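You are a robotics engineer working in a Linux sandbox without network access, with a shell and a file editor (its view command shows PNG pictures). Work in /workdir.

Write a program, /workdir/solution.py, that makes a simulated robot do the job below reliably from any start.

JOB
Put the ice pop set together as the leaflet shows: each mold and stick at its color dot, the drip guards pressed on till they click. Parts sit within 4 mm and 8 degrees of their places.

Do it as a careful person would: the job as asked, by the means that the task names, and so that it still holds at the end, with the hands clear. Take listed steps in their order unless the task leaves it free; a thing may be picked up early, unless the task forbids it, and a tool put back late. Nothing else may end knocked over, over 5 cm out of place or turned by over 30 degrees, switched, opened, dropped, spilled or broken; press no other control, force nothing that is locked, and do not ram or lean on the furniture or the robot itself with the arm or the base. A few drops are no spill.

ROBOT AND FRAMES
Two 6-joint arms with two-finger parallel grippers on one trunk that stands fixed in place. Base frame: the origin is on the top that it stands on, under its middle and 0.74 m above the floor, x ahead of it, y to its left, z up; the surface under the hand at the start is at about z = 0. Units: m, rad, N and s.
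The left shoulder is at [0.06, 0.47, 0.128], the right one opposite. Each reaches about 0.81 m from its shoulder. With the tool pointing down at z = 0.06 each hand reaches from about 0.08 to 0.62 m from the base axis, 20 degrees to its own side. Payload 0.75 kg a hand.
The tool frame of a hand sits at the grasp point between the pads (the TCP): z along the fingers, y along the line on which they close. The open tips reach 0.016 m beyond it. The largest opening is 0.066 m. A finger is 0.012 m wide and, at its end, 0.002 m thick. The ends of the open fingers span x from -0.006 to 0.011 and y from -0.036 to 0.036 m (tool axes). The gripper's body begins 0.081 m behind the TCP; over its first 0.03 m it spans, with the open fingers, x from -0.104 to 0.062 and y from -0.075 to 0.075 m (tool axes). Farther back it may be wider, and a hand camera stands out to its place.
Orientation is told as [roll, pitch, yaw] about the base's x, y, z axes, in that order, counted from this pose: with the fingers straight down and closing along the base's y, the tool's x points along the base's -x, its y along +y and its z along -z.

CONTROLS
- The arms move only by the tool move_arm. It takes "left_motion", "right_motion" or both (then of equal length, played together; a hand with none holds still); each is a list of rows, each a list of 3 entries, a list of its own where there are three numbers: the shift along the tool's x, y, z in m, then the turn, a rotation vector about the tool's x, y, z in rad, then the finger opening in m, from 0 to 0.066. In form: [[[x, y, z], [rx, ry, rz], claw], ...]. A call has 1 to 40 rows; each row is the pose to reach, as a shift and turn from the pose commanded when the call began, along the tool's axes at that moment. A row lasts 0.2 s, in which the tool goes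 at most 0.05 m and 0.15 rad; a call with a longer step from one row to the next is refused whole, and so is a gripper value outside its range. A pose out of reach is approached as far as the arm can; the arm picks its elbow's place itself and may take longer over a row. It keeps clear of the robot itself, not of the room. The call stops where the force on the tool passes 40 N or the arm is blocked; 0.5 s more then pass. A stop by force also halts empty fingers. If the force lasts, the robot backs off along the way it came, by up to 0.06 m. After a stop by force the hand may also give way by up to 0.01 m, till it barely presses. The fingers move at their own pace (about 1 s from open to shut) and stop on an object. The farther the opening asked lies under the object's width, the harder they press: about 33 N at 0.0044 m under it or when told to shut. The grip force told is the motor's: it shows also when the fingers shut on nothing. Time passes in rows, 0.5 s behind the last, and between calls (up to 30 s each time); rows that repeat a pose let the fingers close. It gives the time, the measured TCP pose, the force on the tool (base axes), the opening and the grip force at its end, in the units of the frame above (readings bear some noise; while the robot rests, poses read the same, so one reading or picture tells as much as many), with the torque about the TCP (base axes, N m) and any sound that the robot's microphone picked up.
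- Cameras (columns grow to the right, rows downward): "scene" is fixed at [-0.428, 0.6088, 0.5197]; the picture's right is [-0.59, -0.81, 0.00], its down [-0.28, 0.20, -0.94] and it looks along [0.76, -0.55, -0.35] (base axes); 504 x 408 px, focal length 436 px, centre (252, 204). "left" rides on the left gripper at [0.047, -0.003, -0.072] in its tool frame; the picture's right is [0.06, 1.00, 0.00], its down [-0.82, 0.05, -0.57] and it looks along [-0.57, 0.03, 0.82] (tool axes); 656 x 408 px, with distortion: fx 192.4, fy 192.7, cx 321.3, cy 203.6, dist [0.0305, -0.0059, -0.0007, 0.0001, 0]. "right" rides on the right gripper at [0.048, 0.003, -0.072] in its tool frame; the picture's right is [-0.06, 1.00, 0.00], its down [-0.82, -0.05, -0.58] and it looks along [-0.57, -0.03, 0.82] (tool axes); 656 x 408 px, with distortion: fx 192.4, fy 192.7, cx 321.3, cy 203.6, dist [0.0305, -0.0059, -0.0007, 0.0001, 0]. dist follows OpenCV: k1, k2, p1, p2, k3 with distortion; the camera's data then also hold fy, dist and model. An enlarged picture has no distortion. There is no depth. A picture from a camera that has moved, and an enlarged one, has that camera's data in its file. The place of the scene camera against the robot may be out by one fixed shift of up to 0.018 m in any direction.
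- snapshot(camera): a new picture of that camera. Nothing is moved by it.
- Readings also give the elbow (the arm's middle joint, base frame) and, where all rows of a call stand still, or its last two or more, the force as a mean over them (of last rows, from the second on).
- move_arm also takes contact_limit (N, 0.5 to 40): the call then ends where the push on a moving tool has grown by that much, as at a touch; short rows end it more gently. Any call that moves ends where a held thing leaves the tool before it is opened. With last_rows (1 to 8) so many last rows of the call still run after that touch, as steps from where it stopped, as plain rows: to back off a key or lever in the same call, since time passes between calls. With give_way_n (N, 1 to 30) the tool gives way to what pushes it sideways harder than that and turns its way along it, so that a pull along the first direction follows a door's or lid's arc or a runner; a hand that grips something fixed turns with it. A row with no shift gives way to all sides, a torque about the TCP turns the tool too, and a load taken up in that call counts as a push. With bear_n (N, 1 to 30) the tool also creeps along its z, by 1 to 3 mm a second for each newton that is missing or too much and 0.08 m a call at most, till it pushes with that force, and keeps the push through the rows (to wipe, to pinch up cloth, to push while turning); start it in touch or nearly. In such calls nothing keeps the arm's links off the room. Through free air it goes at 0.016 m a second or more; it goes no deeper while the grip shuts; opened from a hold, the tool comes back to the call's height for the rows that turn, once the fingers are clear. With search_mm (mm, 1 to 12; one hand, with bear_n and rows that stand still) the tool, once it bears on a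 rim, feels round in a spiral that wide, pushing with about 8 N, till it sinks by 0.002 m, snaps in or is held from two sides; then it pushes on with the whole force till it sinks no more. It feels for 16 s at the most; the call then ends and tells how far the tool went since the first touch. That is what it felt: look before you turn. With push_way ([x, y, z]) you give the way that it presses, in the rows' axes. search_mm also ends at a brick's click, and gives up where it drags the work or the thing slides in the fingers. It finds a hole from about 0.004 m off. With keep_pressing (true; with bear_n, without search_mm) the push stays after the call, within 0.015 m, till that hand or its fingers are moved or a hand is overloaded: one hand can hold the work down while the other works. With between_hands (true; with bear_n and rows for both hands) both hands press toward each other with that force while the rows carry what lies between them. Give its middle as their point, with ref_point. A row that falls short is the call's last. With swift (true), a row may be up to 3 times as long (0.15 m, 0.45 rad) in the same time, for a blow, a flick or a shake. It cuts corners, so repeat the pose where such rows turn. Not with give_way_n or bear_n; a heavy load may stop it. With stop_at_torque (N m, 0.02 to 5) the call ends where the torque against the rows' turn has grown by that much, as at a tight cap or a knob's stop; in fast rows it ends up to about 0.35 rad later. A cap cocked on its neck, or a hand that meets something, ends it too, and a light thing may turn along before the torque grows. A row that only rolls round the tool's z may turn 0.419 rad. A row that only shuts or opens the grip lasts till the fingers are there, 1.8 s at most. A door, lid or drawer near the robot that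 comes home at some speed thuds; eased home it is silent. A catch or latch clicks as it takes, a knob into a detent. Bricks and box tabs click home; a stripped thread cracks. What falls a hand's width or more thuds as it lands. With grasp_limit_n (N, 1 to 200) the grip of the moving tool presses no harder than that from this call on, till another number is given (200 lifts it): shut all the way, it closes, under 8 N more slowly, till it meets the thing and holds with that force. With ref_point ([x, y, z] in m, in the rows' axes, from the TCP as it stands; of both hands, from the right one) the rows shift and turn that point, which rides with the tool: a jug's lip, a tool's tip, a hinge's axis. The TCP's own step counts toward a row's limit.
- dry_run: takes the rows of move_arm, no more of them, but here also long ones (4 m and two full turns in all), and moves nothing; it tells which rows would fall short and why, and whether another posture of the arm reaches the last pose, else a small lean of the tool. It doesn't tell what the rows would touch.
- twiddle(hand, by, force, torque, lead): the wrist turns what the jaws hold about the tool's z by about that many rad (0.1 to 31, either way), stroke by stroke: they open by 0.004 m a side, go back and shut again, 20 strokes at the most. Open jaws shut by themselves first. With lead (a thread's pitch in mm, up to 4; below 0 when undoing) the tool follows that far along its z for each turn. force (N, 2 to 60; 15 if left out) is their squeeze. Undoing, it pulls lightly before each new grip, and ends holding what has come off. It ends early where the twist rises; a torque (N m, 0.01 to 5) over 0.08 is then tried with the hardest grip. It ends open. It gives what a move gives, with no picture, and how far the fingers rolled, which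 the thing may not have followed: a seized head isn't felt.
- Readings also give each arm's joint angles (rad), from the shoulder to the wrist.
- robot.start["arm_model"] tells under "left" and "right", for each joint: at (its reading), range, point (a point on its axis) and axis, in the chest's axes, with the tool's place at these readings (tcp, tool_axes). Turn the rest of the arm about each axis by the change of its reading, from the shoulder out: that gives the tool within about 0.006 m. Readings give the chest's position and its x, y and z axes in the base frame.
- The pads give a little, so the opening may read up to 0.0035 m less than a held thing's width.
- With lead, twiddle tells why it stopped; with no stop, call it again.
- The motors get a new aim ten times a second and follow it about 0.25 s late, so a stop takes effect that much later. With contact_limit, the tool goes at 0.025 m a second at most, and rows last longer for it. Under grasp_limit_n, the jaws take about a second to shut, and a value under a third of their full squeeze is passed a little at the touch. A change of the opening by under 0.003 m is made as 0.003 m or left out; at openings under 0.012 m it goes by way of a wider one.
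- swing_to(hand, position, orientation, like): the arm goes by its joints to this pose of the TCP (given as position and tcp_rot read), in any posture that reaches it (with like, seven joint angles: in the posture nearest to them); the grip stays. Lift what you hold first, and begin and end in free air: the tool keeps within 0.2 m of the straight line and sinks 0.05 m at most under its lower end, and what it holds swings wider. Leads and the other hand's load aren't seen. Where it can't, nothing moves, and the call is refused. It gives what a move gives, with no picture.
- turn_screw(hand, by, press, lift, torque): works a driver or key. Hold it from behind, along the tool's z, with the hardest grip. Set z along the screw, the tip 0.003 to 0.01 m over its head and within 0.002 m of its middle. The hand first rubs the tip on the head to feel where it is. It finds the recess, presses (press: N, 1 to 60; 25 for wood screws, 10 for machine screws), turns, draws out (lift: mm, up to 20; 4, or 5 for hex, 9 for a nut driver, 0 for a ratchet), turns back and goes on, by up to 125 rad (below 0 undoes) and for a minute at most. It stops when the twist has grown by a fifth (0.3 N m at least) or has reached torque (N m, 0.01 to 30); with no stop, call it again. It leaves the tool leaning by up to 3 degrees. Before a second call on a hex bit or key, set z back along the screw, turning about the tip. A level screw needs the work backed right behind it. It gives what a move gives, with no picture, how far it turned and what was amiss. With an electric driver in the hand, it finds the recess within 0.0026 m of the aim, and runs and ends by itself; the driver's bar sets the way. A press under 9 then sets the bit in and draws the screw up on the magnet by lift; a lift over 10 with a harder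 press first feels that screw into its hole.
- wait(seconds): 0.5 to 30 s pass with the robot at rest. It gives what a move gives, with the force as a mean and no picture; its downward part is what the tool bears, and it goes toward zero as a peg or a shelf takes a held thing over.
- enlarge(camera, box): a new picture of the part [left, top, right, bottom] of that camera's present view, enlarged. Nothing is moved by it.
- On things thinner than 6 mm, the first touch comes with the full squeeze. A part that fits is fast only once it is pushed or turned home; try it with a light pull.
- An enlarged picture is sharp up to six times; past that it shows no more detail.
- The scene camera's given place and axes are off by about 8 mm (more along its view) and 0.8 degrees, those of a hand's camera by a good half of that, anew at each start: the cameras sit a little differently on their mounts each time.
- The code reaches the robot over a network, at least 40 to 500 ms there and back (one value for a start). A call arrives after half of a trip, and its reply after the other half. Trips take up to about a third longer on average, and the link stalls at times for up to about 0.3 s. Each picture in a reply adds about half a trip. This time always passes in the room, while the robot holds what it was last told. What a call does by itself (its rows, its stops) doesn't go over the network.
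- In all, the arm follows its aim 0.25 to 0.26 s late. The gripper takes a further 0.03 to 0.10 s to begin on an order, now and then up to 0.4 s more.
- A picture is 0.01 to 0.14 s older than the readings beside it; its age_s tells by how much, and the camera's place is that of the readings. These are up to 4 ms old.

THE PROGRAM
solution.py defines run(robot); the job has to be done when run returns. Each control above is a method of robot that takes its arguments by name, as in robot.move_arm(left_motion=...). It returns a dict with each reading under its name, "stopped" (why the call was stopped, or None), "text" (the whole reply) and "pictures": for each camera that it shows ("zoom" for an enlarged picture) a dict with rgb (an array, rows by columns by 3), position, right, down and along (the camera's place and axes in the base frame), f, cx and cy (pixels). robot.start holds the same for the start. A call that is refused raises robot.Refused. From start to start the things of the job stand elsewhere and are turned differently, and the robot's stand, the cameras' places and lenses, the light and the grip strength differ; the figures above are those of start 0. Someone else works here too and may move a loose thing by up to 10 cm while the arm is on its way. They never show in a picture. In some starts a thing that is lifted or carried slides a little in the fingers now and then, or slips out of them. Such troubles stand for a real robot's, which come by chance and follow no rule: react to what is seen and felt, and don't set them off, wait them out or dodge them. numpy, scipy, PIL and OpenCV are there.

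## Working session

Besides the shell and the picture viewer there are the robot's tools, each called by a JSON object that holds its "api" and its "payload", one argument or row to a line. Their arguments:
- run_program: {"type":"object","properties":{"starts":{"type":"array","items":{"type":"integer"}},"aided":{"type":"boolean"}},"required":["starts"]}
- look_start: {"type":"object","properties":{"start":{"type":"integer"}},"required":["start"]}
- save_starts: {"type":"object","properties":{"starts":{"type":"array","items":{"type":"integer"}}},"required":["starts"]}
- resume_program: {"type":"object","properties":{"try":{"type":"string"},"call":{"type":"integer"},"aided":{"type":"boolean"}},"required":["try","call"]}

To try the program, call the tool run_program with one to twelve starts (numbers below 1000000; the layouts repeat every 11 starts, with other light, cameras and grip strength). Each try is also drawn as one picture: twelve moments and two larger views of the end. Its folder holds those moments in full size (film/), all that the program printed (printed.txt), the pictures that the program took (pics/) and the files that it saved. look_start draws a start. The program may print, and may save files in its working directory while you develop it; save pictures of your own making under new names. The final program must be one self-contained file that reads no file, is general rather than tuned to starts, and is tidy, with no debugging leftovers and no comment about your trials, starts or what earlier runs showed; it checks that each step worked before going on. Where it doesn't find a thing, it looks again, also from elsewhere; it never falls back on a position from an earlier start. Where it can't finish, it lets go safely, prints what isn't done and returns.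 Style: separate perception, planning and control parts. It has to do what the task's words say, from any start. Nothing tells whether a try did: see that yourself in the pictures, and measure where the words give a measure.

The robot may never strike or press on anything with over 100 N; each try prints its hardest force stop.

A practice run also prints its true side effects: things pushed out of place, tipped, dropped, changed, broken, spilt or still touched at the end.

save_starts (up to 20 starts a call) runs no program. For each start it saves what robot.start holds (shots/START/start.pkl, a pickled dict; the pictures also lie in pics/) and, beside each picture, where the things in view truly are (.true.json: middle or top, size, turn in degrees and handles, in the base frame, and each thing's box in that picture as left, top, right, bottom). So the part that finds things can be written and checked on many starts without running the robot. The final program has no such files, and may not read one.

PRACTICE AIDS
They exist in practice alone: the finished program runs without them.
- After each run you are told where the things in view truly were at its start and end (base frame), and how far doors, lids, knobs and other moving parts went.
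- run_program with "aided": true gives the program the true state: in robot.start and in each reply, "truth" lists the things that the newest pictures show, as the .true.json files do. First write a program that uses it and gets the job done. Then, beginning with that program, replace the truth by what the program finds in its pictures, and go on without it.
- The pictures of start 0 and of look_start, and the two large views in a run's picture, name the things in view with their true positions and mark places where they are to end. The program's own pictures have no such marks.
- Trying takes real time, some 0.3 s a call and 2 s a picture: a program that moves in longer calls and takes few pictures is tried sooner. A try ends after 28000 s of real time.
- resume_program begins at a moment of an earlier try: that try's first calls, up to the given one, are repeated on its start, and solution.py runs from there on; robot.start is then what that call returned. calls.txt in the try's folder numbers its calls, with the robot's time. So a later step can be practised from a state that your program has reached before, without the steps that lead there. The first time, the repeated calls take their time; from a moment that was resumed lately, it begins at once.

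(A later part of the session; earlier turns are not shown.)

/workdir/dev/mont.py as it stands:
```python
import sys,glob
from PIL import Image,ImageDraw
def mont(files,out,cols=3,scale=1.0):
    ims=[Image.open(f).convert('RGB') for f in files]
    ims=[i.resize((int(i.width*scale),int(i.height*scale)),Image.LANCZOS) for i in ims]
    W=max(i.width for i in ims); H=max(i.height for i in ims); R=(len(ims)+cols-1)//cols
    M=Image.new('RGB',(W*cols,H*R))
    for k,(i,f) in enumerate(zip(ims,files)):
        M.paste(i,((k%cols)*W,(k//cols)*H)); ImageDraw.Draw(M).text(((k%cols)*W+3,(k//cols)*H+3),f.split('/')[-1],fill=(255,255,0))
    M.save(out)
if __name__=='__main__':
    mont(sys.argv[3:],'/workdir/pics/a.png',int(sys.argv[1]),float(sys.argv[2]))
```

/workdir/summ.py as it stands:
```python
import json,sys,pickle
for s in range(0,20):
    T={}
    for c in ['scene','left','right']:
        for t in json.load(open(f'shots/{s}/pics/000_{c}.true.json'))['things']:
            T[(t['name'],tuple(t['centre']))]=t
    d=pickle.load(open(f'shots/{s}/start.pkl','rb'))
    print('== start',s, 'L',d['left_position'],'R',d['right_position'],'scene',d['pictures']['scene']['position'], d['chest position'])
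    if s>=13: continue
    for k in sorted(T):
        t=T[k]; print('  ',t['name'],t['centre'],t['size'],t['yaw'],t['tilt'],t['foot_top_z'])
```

```bash
cd /workdir && python dev/mont.py 2 1.3 start0/pics/000_scene.png start0/pics/000_left.png start0/pics/000_right.png && python summ.py | head -150; for r in 005 008 009 011; do ls runs/${r}_start0/pics | grep png | tr '\n' ' '; echo; done
```

```text
== start 0 L [0.3965, 0.4706, 0.2961] R [0.2706, -0.4052, 0.3007] scene [-0.428   0.6088  0.5197] [-0.0001, -0.0001, 0.1278]
   drip guard [0.201, -0.481, 0.013] [0.036, 0.058, 0.018] -109.0 35 [-0.005, 0.03]
   drip guard [0.245, -0.319, 0.017] [0.036, 0.058, 0.018] -90.0 0 [0.008, 0.026]
   drip guard [0.262, -0.239, 0.017] [0.036, 0.058, 0.018] -179.0 0 [0.008, 0.026]
   drip guard [0.285, -0.392, 0.017] [0.036, 0.058, 0.018] -124.0 0 [0.008, 0.026]
   ice pop mold [0.216, 0.189, 0.053] [0.028, 0.05, 0.09] 94.0 0 [0.008, 0.098]
   ice pop mold [0.275, 0.279, 0.053] [0.028, 0.05, 0.09] -139.0 0 [0.008, 0.098]
   ice pop mold [0.352, 0.158, 0.053] [0.028, 0.05, 0.09] -90.0 0 [0.008, 0.098]
   ice pop mold [0.472, 0.3, 0.012] [0.028, 0.05, 0.09] -170.0 88 [-0.003, 0.028]
   ice pop stand [0.239, -0.045, 0.009] [0.26, 0.1, 0.018] 107.0 0 [0.0, 0.019]
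   ice pop stick [0.35, -0.444, 0.064] [0.01, 0.022, 0.112] -90.0 1 [0.008, 0.12]
   ice pop stick [0.35, -0.382, 0.064] [0.01, 0.022, 0.112] -90.0 1 [0.008, 0.12]
   ice pop stick [0.35, -0.318, 0.064] [0.01, 0.022, 0.112] -90.0 1 [0.008, 0.12]
   ice pop stick [0.35, -0.256, 0.064] [0.01, 0.022, 0.112] -90.0 1 [0.008, 0.12]
   leaflet [0.554, -0.396, 0.133] [0.42, 0.193, 0.265] -89.0 0 [0.0, 0.265]
   mold board [0.3, 0.2, 0.012] [0.17, 0.21, 0.024] -90.0 0 [0.0, 0.024]
   stick board [0.295, -0.35, 0.022] [0.24, 0.2, 0.043] -90.0 0 [0.0, 0.043]
== start 1 L [0.2905, -0.0056, 0.2163] R [0.3478, -0.386, 0.3209] scene [ 0.1823 -1.0881  0.3631] [-0.0, -0.0001, 0.128]
   drip guard [0.215, -0.46, 0.017] [0.036, 0.058, 0.018] -64.0 0 [0.008, 0.026]
   drip guard [0.25, -0.377, 0.017] [0.036, 0.058, 0.018] -91.0 0 [0.008, 0.026]
   drip guard [0.251, -0.315, 0.017] [0.036, 0.058, 0.018] -91.0 0 [0.008, 0.026]
   drip guard [0.252, -0.253, 0.017] [0.036, 0.058, 0.018] -91.0 0 [0.008, 0.026]
   ice pop mold [0.123, 0.218, 0.012] [0.028, 0.05, 0.09] 12.0 88 [-0.003, 0.028]
   ice pop mold [0.128, 0.093, 0.012] [0.028, 0.05, 0.09] -162.0 88 [-0.003, 0.028]
   ice pop mold [0.304, 0.122, 0.053] [0.028, 0.05, 0.09] 87.0 0 [0.008, 0.098]
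   ice pop mold [0.367, 0.343, 0.012] [0.028, 0.05, 0.09] -92.0 88 [-0.003, 0.028]
   ice pop stand [0.22, -0.049, 0.009] [0.26, 0.1, 0.018] 155.0 0 [0.0, 0.019]
   ice pop stick [0.354, -0.442, 0.064] [0.01, 0.022, 0.112] -91.0 1 [0.008, 0.12]
   ice pop stick [0.355, -0.38, 0.064] [0.01, 0.022, 0.112] -91.0 1 [0.008, 0.12]
   ice pop stick [0.356, -0.315, 0.064] [0.01, 0.022, 0.112] -91.0 1 [0.008, 0.12]
   ice pop stick [0.357, -0.253, 0.064] [0.01, 0.022, 0.112] -91.0 1 [0.008, 0.12]
   leaflet [0.578, -0.444, 0.133] [0.42, 0.193, 0.265] -89.0 0 [0.0, 0.265]
   mold board [0.295, 0.197, 0.012] [0.17, 0.21, 0.024] -88.0 0 [0.0, 0.024]
   stick board [0.3, -0.347, 0.022] [0.24, 0.2, 0.043] -91.0 0 [0.0, 0.043]
== start 2 L [0.3955, 0.4698, 0.2039] R [0.3513, -0.4452, 0.3071] scene [-0.4762  0.5985  0.5754] [0.0001, -0.0001, 0.1281]
   drip guard [0.217, -0.388, 0.017] [0.036, 0.058, 0.018] 167.0 0 [0.008, 0.026]
   drip guard [0.23, -0.47, 0.015] [0.036, 0.058, 0.018] -121.0 22 [-0.004, 0.034]
   drip guard [0.262, -0.313, 0.017] [0.036, 0.058, 0.018] -92.0 0 [0.008, 0.026]
   drip guard [0.305, -0.218, 0.015] [0.036, 0.058, 0.018] -174.0 18 [-0.003, 0.033]
   ice pop mold [0.257, 0.151, 0.053] [0.028, 0.05, 0.09] -86.0 0 [0.008, 0.098]
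   ice pop mold [0.301, 0.271, 0.053] [0.028, 0.05, 0.09] -178.0 0 [0.008, 0.098]
   ice pop mold [0.361, 0.069, 0.012] [0.028, 0.05, 0.09] -91.0 88 [-0.003, 0.028]
   ice pop mold [0.402, 0.286, 0.053] [0.028, 0.05, 0.09] -115.0 0 [0.008, 0.098]
   ice pop stand [0.212, -0.047, 0.009] [0.26, 0.1, 0.018] 18.0 0 [0.0, 0.019]
   ice pop stick [0.362, -0.442, 0.064] [0.01, 0.022, 0.112] -92.0 1 [0.008, 0.12]
   ice pop stick [0.365, -0.38, 0.064] [0.01, 0.022, 0.112] -92.0 1 [0.008, 0.12]
   ice pop stick [0.367, -0.316, 0.064] [0.01, 0.022, 0.112] -92.0 1 [0.008, 0.12]
   ice pop stick [0.37, -0.254, 0.064] [0.01, 0.022, 0.112] -92.0 1 [0.008, 0.12]
   leaflet [0.576, -0.462, 0.133] [0.42, 0.193, 0.265] -87.0 0 [0.0, 0.265]
   mold board [0.305, 0.197, 0.012] [0.17, 0.21, 0.024] -86.0 0 [0.0, 0.024]
   stick board [0.311, -0.346, 0.022] [0.24, 0.2, 0.043] -92.0 0 [0.0, 0.043]
== start 3 L [0.3533, 0.0341, 0.2212] R [0.3067, -0.2849, 0.3199] scene [ 0.0535 -0.9876  0.4913] [0.0001, -0.0, 0.1281]
   drip guard [0.211, -0.407, 0.012] [0.036, 0.058, 0.018] -166.0 31 [-0.005, 0.03]
   drip guard [0.244, -0.2, 0.017] [0.036, 0.058, 0.018] -82.0 0 [0.008, 0.026]
   drip guard [0.253, -0.261, 0.017] [0.036, 0.058, 0.018] -82.0 0 [0.008, 0.026]
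   drip guard [0.262, -0.322, 0.017] [0.036, 0.058, 0.018] -82.0 0 [0.008, 0.026]
   ice pop mold [0.203, 0.2, 0.053] [0.028, 0.05, 0.09] 169.0 0 [0.008, 0.098]
   ice pop mold [0.285, 0.332, 0.053] [0.028, 0.05, 0.09] 71.0 0 [0.008, 0.098]
   ice pop mold [0.352, 0.292, 0.053] [0.028, 0.05, 0.09] -90.0 0 [0.008, 0.098]
   ice pop mold [0.401, 0.183, 0.053] [0.028, 0.05, 0.09] 142.0 0 [0.008, 0.098]
   ice pop stand [0.226, -0.001, 0.009] [0.26, 0.1, 0.018] -164.0 0 [0.0, 0.019]
   ice pop stick [0.348, -0.184, 0.064] [0.01, 0.022, 0.112] -82.0 1 [0.008, 0.12]
   ice pop stick [0.357, -0.245, 0.064] [0.01, 0.022, 0.112] -82.0 1 [0.008, 0.12]
   ice pop stick [0.366, -0.309, 0.064] [0.01, 0.022, 0.112] -82.0 1 [0.008, 0.12]
   ice pop stick [0.374, -0.37, 0.064] [0.01, 0.022, 0.112] -82.0 1 [0.008, 0.12]
   leaflet [0.566, -0.409, 0.133] [0.42, 0.193, 0.265] -94.0 0 [0.0, 0.265]
   mold board [0.3, 0.25, 0.012] [0.17, 0.21, 0.024] -90.0 0 [0.0, 0.024]
   stick board [0.307, -0.285, 0.022] [0.24, 0.2, 0.043] -82.0 0 [0.0, 0.043]
== start 4 L [0.3957, 0.471, 0.2044] R [0.2692, -0.3565, 0.3492] scene [ 0.043  -1.0513  0.4312] [-0.0, -0.0001, 0.1279]
   drip guard [0.234, -0.375, 0.017] [0.036, 0.058, 0.018] 102.0 0 [0.008, 0.026]
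   drip guard [0.245, -0.443, 0.017] [0.036, 0.058, 0.018] -90.0 0 [0.008, 0.026]
   drip guard [0.245, -0.319, 0.017] [0.036, 0.058, 0.018] -90.0 0 [0.008, 0.026]
   drip guard [0.245, -0.257, 0.017] [0.036, 0.058, 0.018] -90.0 0 [0.008, 0.026]
   ice pop mold [0.192, 0.205, 0.053] [0.028, 0.05, 0.09] -90.0 0 [0.008, 0.098]
   ice pop mold [0.238, 0.081, 0.026] [0.028, 0.05, 0.09] 106.0 68 [-0.004, 0.056]
   ice pop mold [0.272, 0.276, 0.053] [0.028, 0.05, 0.09] -153.0 0 [0.008, 0.098]
   ice pop mold [0.344, 0.153, 0.053] [0.028, 0.05, 0.09] -82.0 0 [0.008, 0.098]
   ice pop stand [0.269, -0.061, 0.009] [0.26, 0.1, 0.018] 106.0 0 [0.0, 0.019]
   ice pop stick [0.35, -0.444, 0.064] [0.01, 0.022, 0.112] -90.0 1 [0.008, 0.12]
   ice pop stick [0.35, -0.382, 0.064] [0.01, 0.022, 0.112] -90.0 1 [0.008, 0.12]
   ice pop stick [0.35, -0.318, 0.064] [0.01, 0.022, 0.112] -90.0 1 [0.008, 0.12]
   ice pop stick [0.35, -0.256, 0.064] [0.01, 0.022, 0.112] -90.0 1 [0.008, 0.12]
   leaflet [0.57, -0.455, 0.133] [0.42, 0.193, 0.265] -87.0 0 [0.0, 0.265]
   mold board [0.279, 0.221, 0.012] [0.17, 0.21, 0.024] -76.0 0 [0.0, 0.024]
   stick board [0.295, -0.35, 0.022] [0.24, 0.2, 0.043] -90.0 0 [0.0, 0.043]
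== start 5 L [0.3955, 0.4697, 0.2041] R [0.2782, -0.3131, 0.3288] scene [-0.258  -1.242   0.6045] [-0.0001, -0.0001, 0.128]
   drip guard [0.195, -0.466, 0.013] [0.036, 0.058, 0.018] -3.0 31 [-0.005, 0.03]
   drip guard [0.255, -0.375, 0.017] [0.036, 0.058, 0.018] -90.0 0 [0.008, 0.026]
   drip guard [0.255, -0.313, 0.017] [0.036, 0.058, 0.018] -90.0 0 [0.008, 0.026]
   drip guard [0.255, -0.251, 0.017] [0.036, 0.058, 0.018] -90.0 0 [0.008, 0.026]
   ice pop mold [0.197, 0.13, 0.053] [0.028, 0.05, 0.09] 179.0 0 [0.008, 0.098]
   ice pop mold [0.234, 0.208, 0.053] [0.028, 0.05, 0.09] -104.0 0 [0.008, 0.098]
   ice pop mold [0.321, 0.042, 0.012] [0.028, 0.05, 0.09] -86.0 88 [-0.003, 0.028]
   ice pop mold [0.38, 0.284, 0.053] [0.028, 0.05, 0.09] 110.0 0 [0.008, 0.098]
   ice pop stand [0.215, -0.132, 0.009] [0.26, 0.1, 0.018] 178.0 0 [0.0, 0.019]
   ice pop stick [0.36, -0.376, 0.064] [0.01, 0.022, 0.112] -90.0 1 [0.008, 0.12]
   ice pop stick [0.36, -0.311, 0.064] [0.01, 0.022, 0.112] -90.0 1 [0.008, 0.12]
   ice pop stick [0.36, -0.249, 0.064] [0.01, 0.022, 0.112] -90.0 1 [0.008, 0.12]
   ice pop stick [0.361, -0.438, 0.064] [0.01, 0.022, 0.112] -90.0 1 [0.008, 0.12]
   leaflet [0.548, -0.417, 0.133] [0.42, 0.193, 0.265] -95.0 0 [0.0, 0.265]
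   mold board [0.3, 0.2, 0.012] [0.17, 0.21, 0.024] -90.0 0 [0.0, 0.024]
   stick board [0.305, -0.344, 0.022] [0.24, 0.2, 0.043] -90.0 0 [0.0, 0.043]
== start 6 L [0.2919, 0.4119, 0.2053] R [0.3958, -0.4699, 0.2046] scene [-0.7019  0.0388  0.5237] [0.0, 0.0, 0.1281]
   drip guard [0.206, -0.225, 0.017] [0.036, 0.058, 0.018] -169.0 0 [0.008, 0.026]
   drip guard [0.279, -0.259, 0.017] [0.036, 0.058, 0.018] -49.0 0 [0.008, 0.026]
   drip guard [0.319, -0.306, 0.017] [0.036, 0.058, 0.018] -49.0 0 [0.008, 0.026]
   drip guard [0.36, -0.353, 0.017] [0.036, 0.058, 0.018] -49.0 0 [0.008, 0.026]
   ice pop mold [-0.137, 0.127, 0.053] [0.028, 0.05, 0.09] -44.0 0 [0.008, 0.098]
   ice pop mold [-0.118, 0.321, 0.012] [0.028, 0.05, 0.09] -56.0 88 [-0.003, 0.028]
   ice pop mold [0.05, 0.048, 0.023] [0.028, 0.05, 0.09] 46.0 88 [-0.003, 0.05]
   ice pop mold [0.126, 0.137, 0.012] [0.028, 0.05, 0.09] -24.0 88 [-0.003, 0.028]
   ice pop stand [0.098, -0.107, 0.009] [0.26, 0.1, 0.018] -119.0 0 [0.0, 0.019]
   ice pop stick [0.318, -0.143, 0.064] [0.01, 0.022, 0.112] -49.0 1 [0.008, 0.12]
   ice pop stick [0.358, -0.19, 0.064] [0.01, 0.022, 0.112] -49.0 1 [0.008, 0.12]
   ice pop stick [0.4, -0.239, 0.064] [0.01, 0.022, 0.112] -49.0 1 [0.008, 0.12]
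   ice pop stick [0.44, -0.286, 0.064] [0.01, 0.022, 0.112] -49.0 1 [0.008, 0.12]
   leaflet [0.549, -0.099, 0.133] [0.42, 0.193, 0.265] -48.0 0 [0.0, 0.265]
   stick board [0.337, -0.25, 0.022] [0.24, 0.2, 0.043] -49.0 0 [0.0, 0.043]
== start 7 L [0.2905, 0.0006, 0.2217] R [0.3698, -0.3917, 0.3117] scene [ 0.1051 -0.9775  0.5428] [0.0, 0.0, 0.128]
   drip guard [0.194, -0.377, 0.014] [0.036, 0.058, 0.018] -35.0 19 [-0.004, 0.033]
   drip guard [0.223, -0.31, 0.017] [0.036, 0.058, 0.018] -89.0 0 [0.008, 0.026]
   drip guard [0.261, -0.24, 0.017] [0.036, 0.058, 0.018] -94.0 0 [0.008, 0.026]
   drip guard [0.283, -0.448, 0.017] [0.036, 0.058, 0.018] -86.0 0 [0.008, 0.026]
   ice pop mold [0.207, 0.27, 0.053] [0.028, 0.05, 0.09] -45.0 0 [0.008, 0.098]
   ice pop mold [0.246, 0.204, 0.053] [0.028, 0.05, 0.09] 65.0 0 [0.008, 0.098]
   ice pop mold [0.268, 0.36, 0.012] [0.028, 0.05, 0.09] -58.0 88 [-0.003, 0.028]
   ice pop mold [0.356, 0.124, 0.053] [0.028, 0.05, 0.09] 99.0 0 [0.008, 0.098]
   ice pop stand [0.214, -0.045, 0.009] [0.26, 0.1, 0.018] 88.0 0 [0.0, 0.019]
   ice pop stick [0.354, -0.434, 0.064] [0.01, 0.022, 0.112] -94.0 1 [0.008, 0.12]
   ice pop stick [0.358, -0.372, 0.064] [0.01, 0.022, 0.112] -94.0 1 [0.008, 0.12]
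   ice pop stick [0.362, -0.307, 0.064] [0.01, 0.022, 0.112] -94.0 1 [0.008, 0.12]
   ice pop stick [0.366, -0.246, 0.064] [0.01, 0.022, 0.112] -94.0 1 [0.008, 0.12]
   leaflet [0.574, -0.399, 0.133] [0.42, 0.193, 0.265] -90.0 0 [0.0, 0.265]
   mold board [0.3, 0.2, 0.012] [0.17, 0.21, 0.024] -90.0 0 [0.0, 0.024]
   stick board [0.305, -0.336, 0.022] [0.24, 0.2, 0.043] -94.0 0 [0.0, 0.043]
== start 8 L [0.2902, -0.0008, 0.2214] R [0.3085, -0.39, 0.3453] scene [-0.6564  0.8958  0.4082] [0.0, -0.0002, 0.128]
   drip guard [0.222, -0.45, 0.017] [0.036, 0.058, 0.018] 74.0 0 [0.008, 0.026]
   drip guard [0.244, -0.322, 0.017] [0.036, 0.058, 0.018] -86.0 0 [0.008, 0.026]
   drip guard [0.248, -0.383, 0.017] [0.036, 0.058, 0.018] -86.0 0 [0.008, 0.026]
   drip guard [0.288, -0.217, 0.012] [0.036, 0.058, 0.018] 95.0 27 [-0.004, 0.028]
   ice pop mold [0.204, 0.142, 0.053] [0.028, 0.05, 0.09] 62.0 0 [0.008, 0.098]
   ice pop mold [0.268, 0.29, 0.053] [0.028, 0.05, 0.09] -97.0 0 [0.008, 0.098]
   ice pop mold [0.346, 0.037, 0.023] [0.028, 0.05, 0.09] -14.0 88 [-0.003, 0.05]
   ice pop mold [0.401, 0.336, 0.012] [0.028, 0.05, 0.09] 71.0 88 [-0.003, 0.028]
   ice pop stand [0.225, -0.063, 0.009] [0.26, 0.1, 0.018] -2.0 0 [0.0, 0.019]
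   ice pop stick [0.344, -0.251, 0.064] [0.01, 0.022, 0.112] -86.0 1 [0.008, 0.12]
   ice pop stick [0.348, -0.313, 0.064] [0.01, 0.022, 0.112] -86.0 1 [0.008, 0.12]
   ice pop stick [0.353, -0.377, 0.064] [0.01, 0.022, 0.112] -86.0 1 [0.008, 0.12]
   ice pop stick [0.358, -0.439, 0.064] [0.01, 0.022, 0.112] -86.0 1 [0.008, 0.12]
   leaflet [0.546, -0.445, 0.133] [0.42, 0.193, 0.265] -92.0 0 [0.0, 0.265]
000_left.png 000_right.png 000_scene.png 002_right.png 003_right.png 004_zoom.png 006_right.png 007_zoom.png 012_right.png 013_zoom.png 017_right.png 018_zoom.png 020_right.png 021_zoom.png 025_right.png 026_zoom.png 030_left.png 031_zoom.png 035_left.png 036_zoom.png 
000_left.png 000_right.png 000_scene.png 006_left.png 007_zoom.png 009_left.png 010_zoom.png 012_left.png 013_zoom.png 018_left.png 019_zoom.png 024_left.png 025_zoom.png 031_right.png 032_zoom.png 042_left.png 043_zoom.png 050_left.png 051_zoom.png 053_left.png 054_zoom.png 057_left.png 058_zoom.png 064_right.png 065_zoom.png 071_right.png 072_zoom.png 074_right.png 075_zoom.png 081_left.png 082_zoom.png 084_left.png 085_zoom.png 089_right.png 090_zoom.png 096_right.png 097_zoom.png 
105_right.png 108_right.png 110_right.png 112_right.png 126_right.png 127_zoom.png 132_right.png 133_zoom.png 136_left.png 137_zoom.png 146_right.png 147_zoom.png 151_right.png 152_zoom.png 155_right.png 156_zoom.png 162_left.png 163_zoom.png 165_left.png 166_zoom.png 
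154_right.png 156_right.png 157_zoom.png 162_left.png 163_zoom.png 164_left.png 165_zoom.png 166_left.png 167_zoom.png 171_left.png 172_zoom.png 173_left.png 174_zoom.png 175_left.png 176_zoom.png 180_right.png 181_zoom.png 186_right.png 187_zoom.png 189_right.png 191_right.png 194_right.png 196_right.png 198_right.png 200_right.png 202_right.png 204_right.png 207_right.png 210_right.png 211_zoom.png 217_left.png 218_zoom.png 220_left.png 221_zoom.png Exception ignored on flushing sys.stdout:
BrokenPipeError: [Errno 32] Broken pipe
```

View /workdir/pics/a.png

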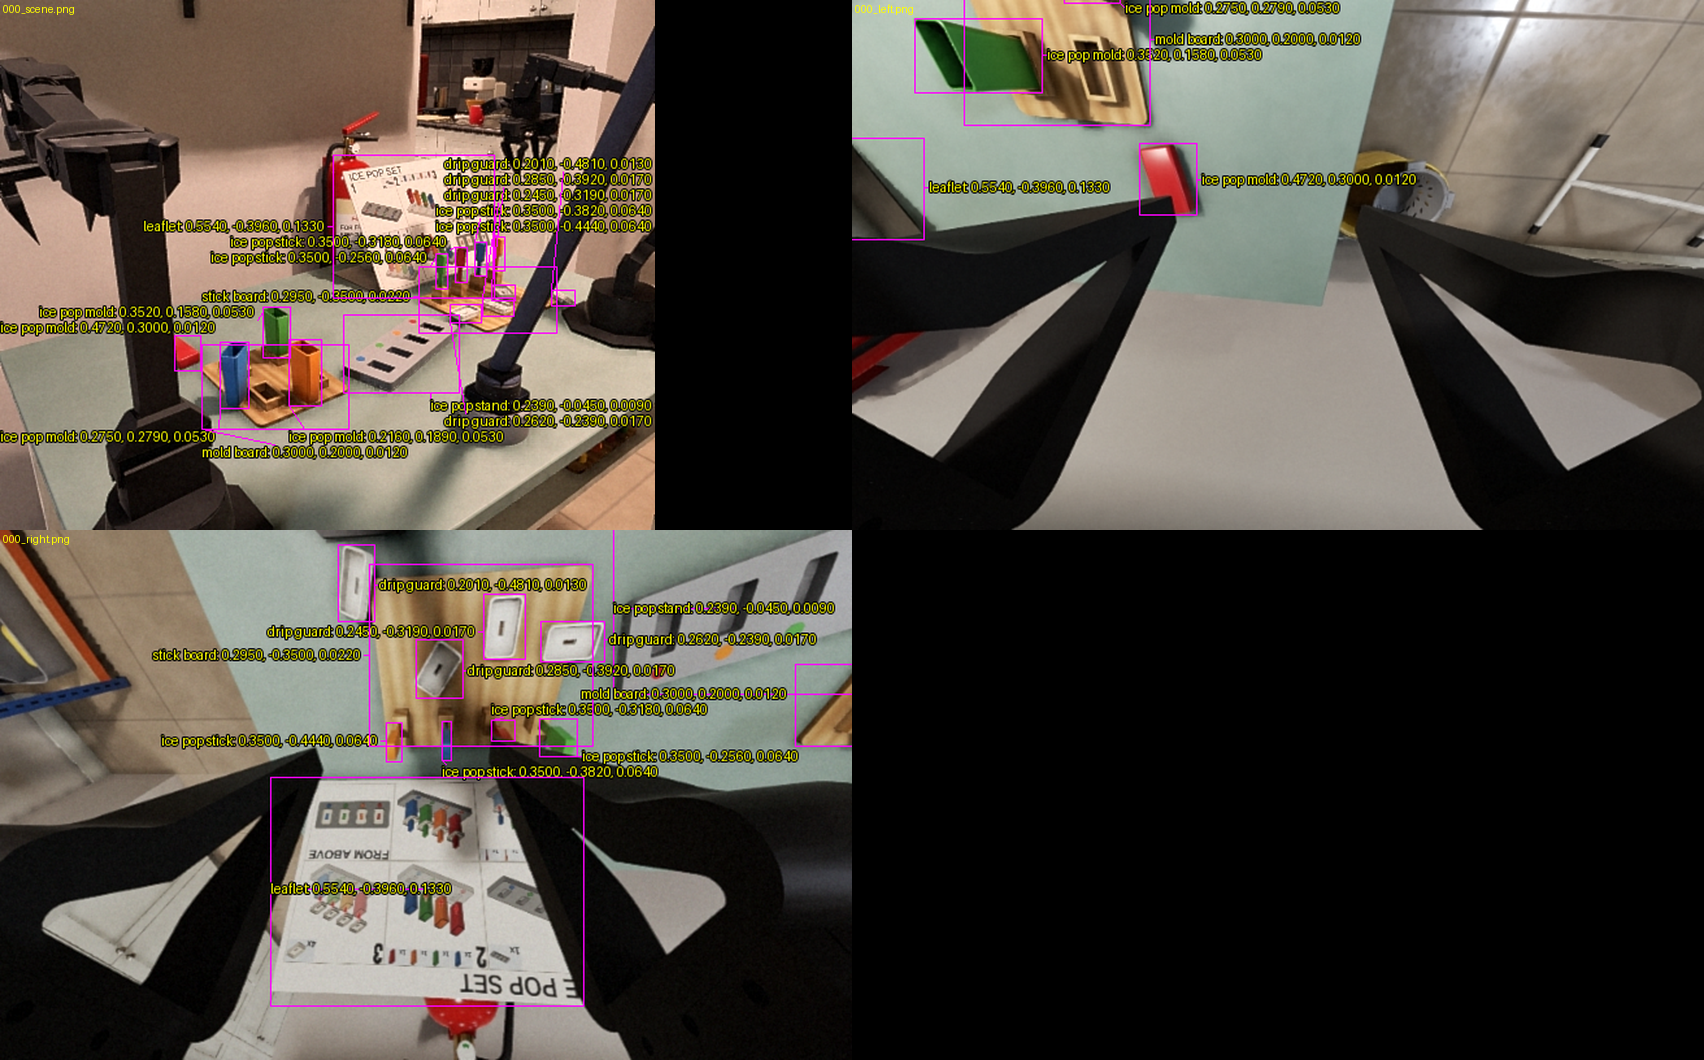

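```bash
cd /workdir && python dev/mont.py 3 0.9 runs/005_start0/pics/*_zoom.png
```

```text
(no output)
```

View /workdir/pics/a.png

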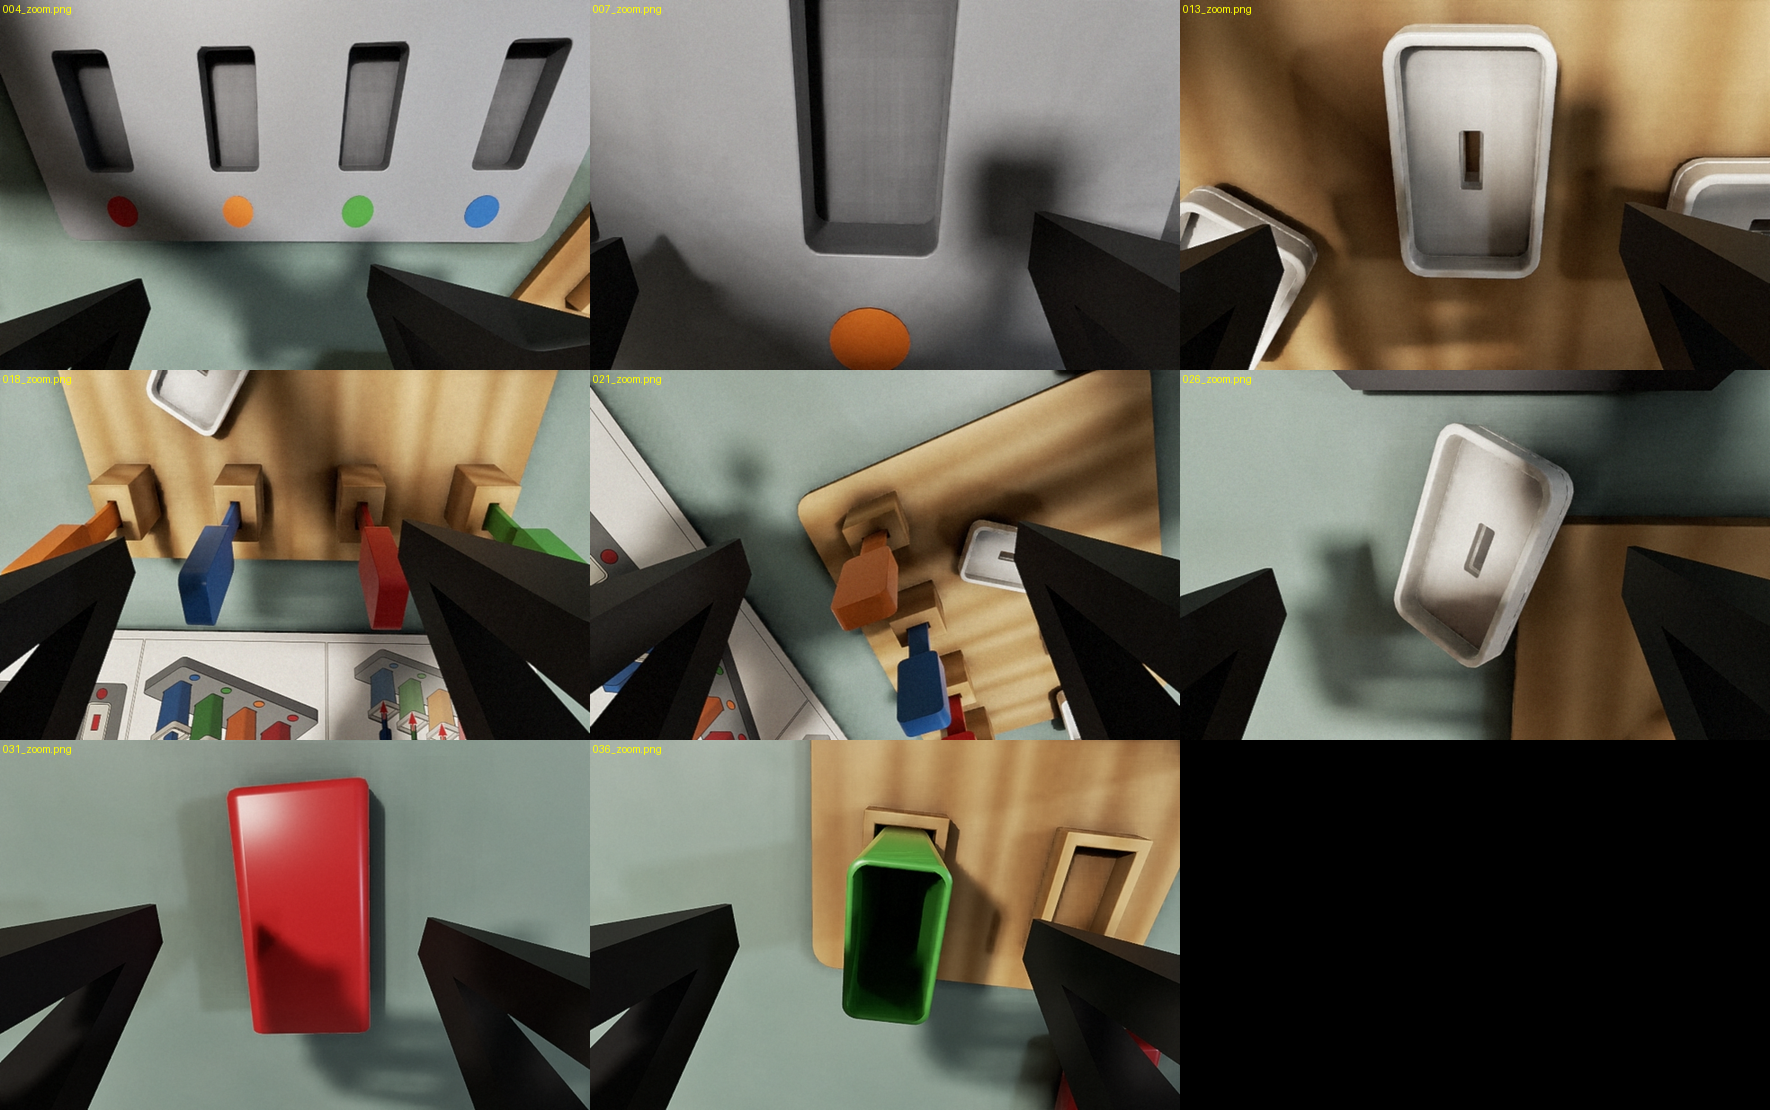

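```bash
cd /workdir && python dev/mont.py 4 0.72 runs/008_start0/pics/0{07,10,13,19,32,43,51,54,65,72,75,82,85,90,97}_zoom.png runs/009_start0/pics/1{27,33,37,47,52,56,63,66}_zoom.png && cp pics/a.png pics/b.png && python dev/mont.py 4 0.72 runs/011_start0/pics/*_zoom.png runs/011_start0/pics/{189,198,207}_right.png
```

```text
(no output)
```

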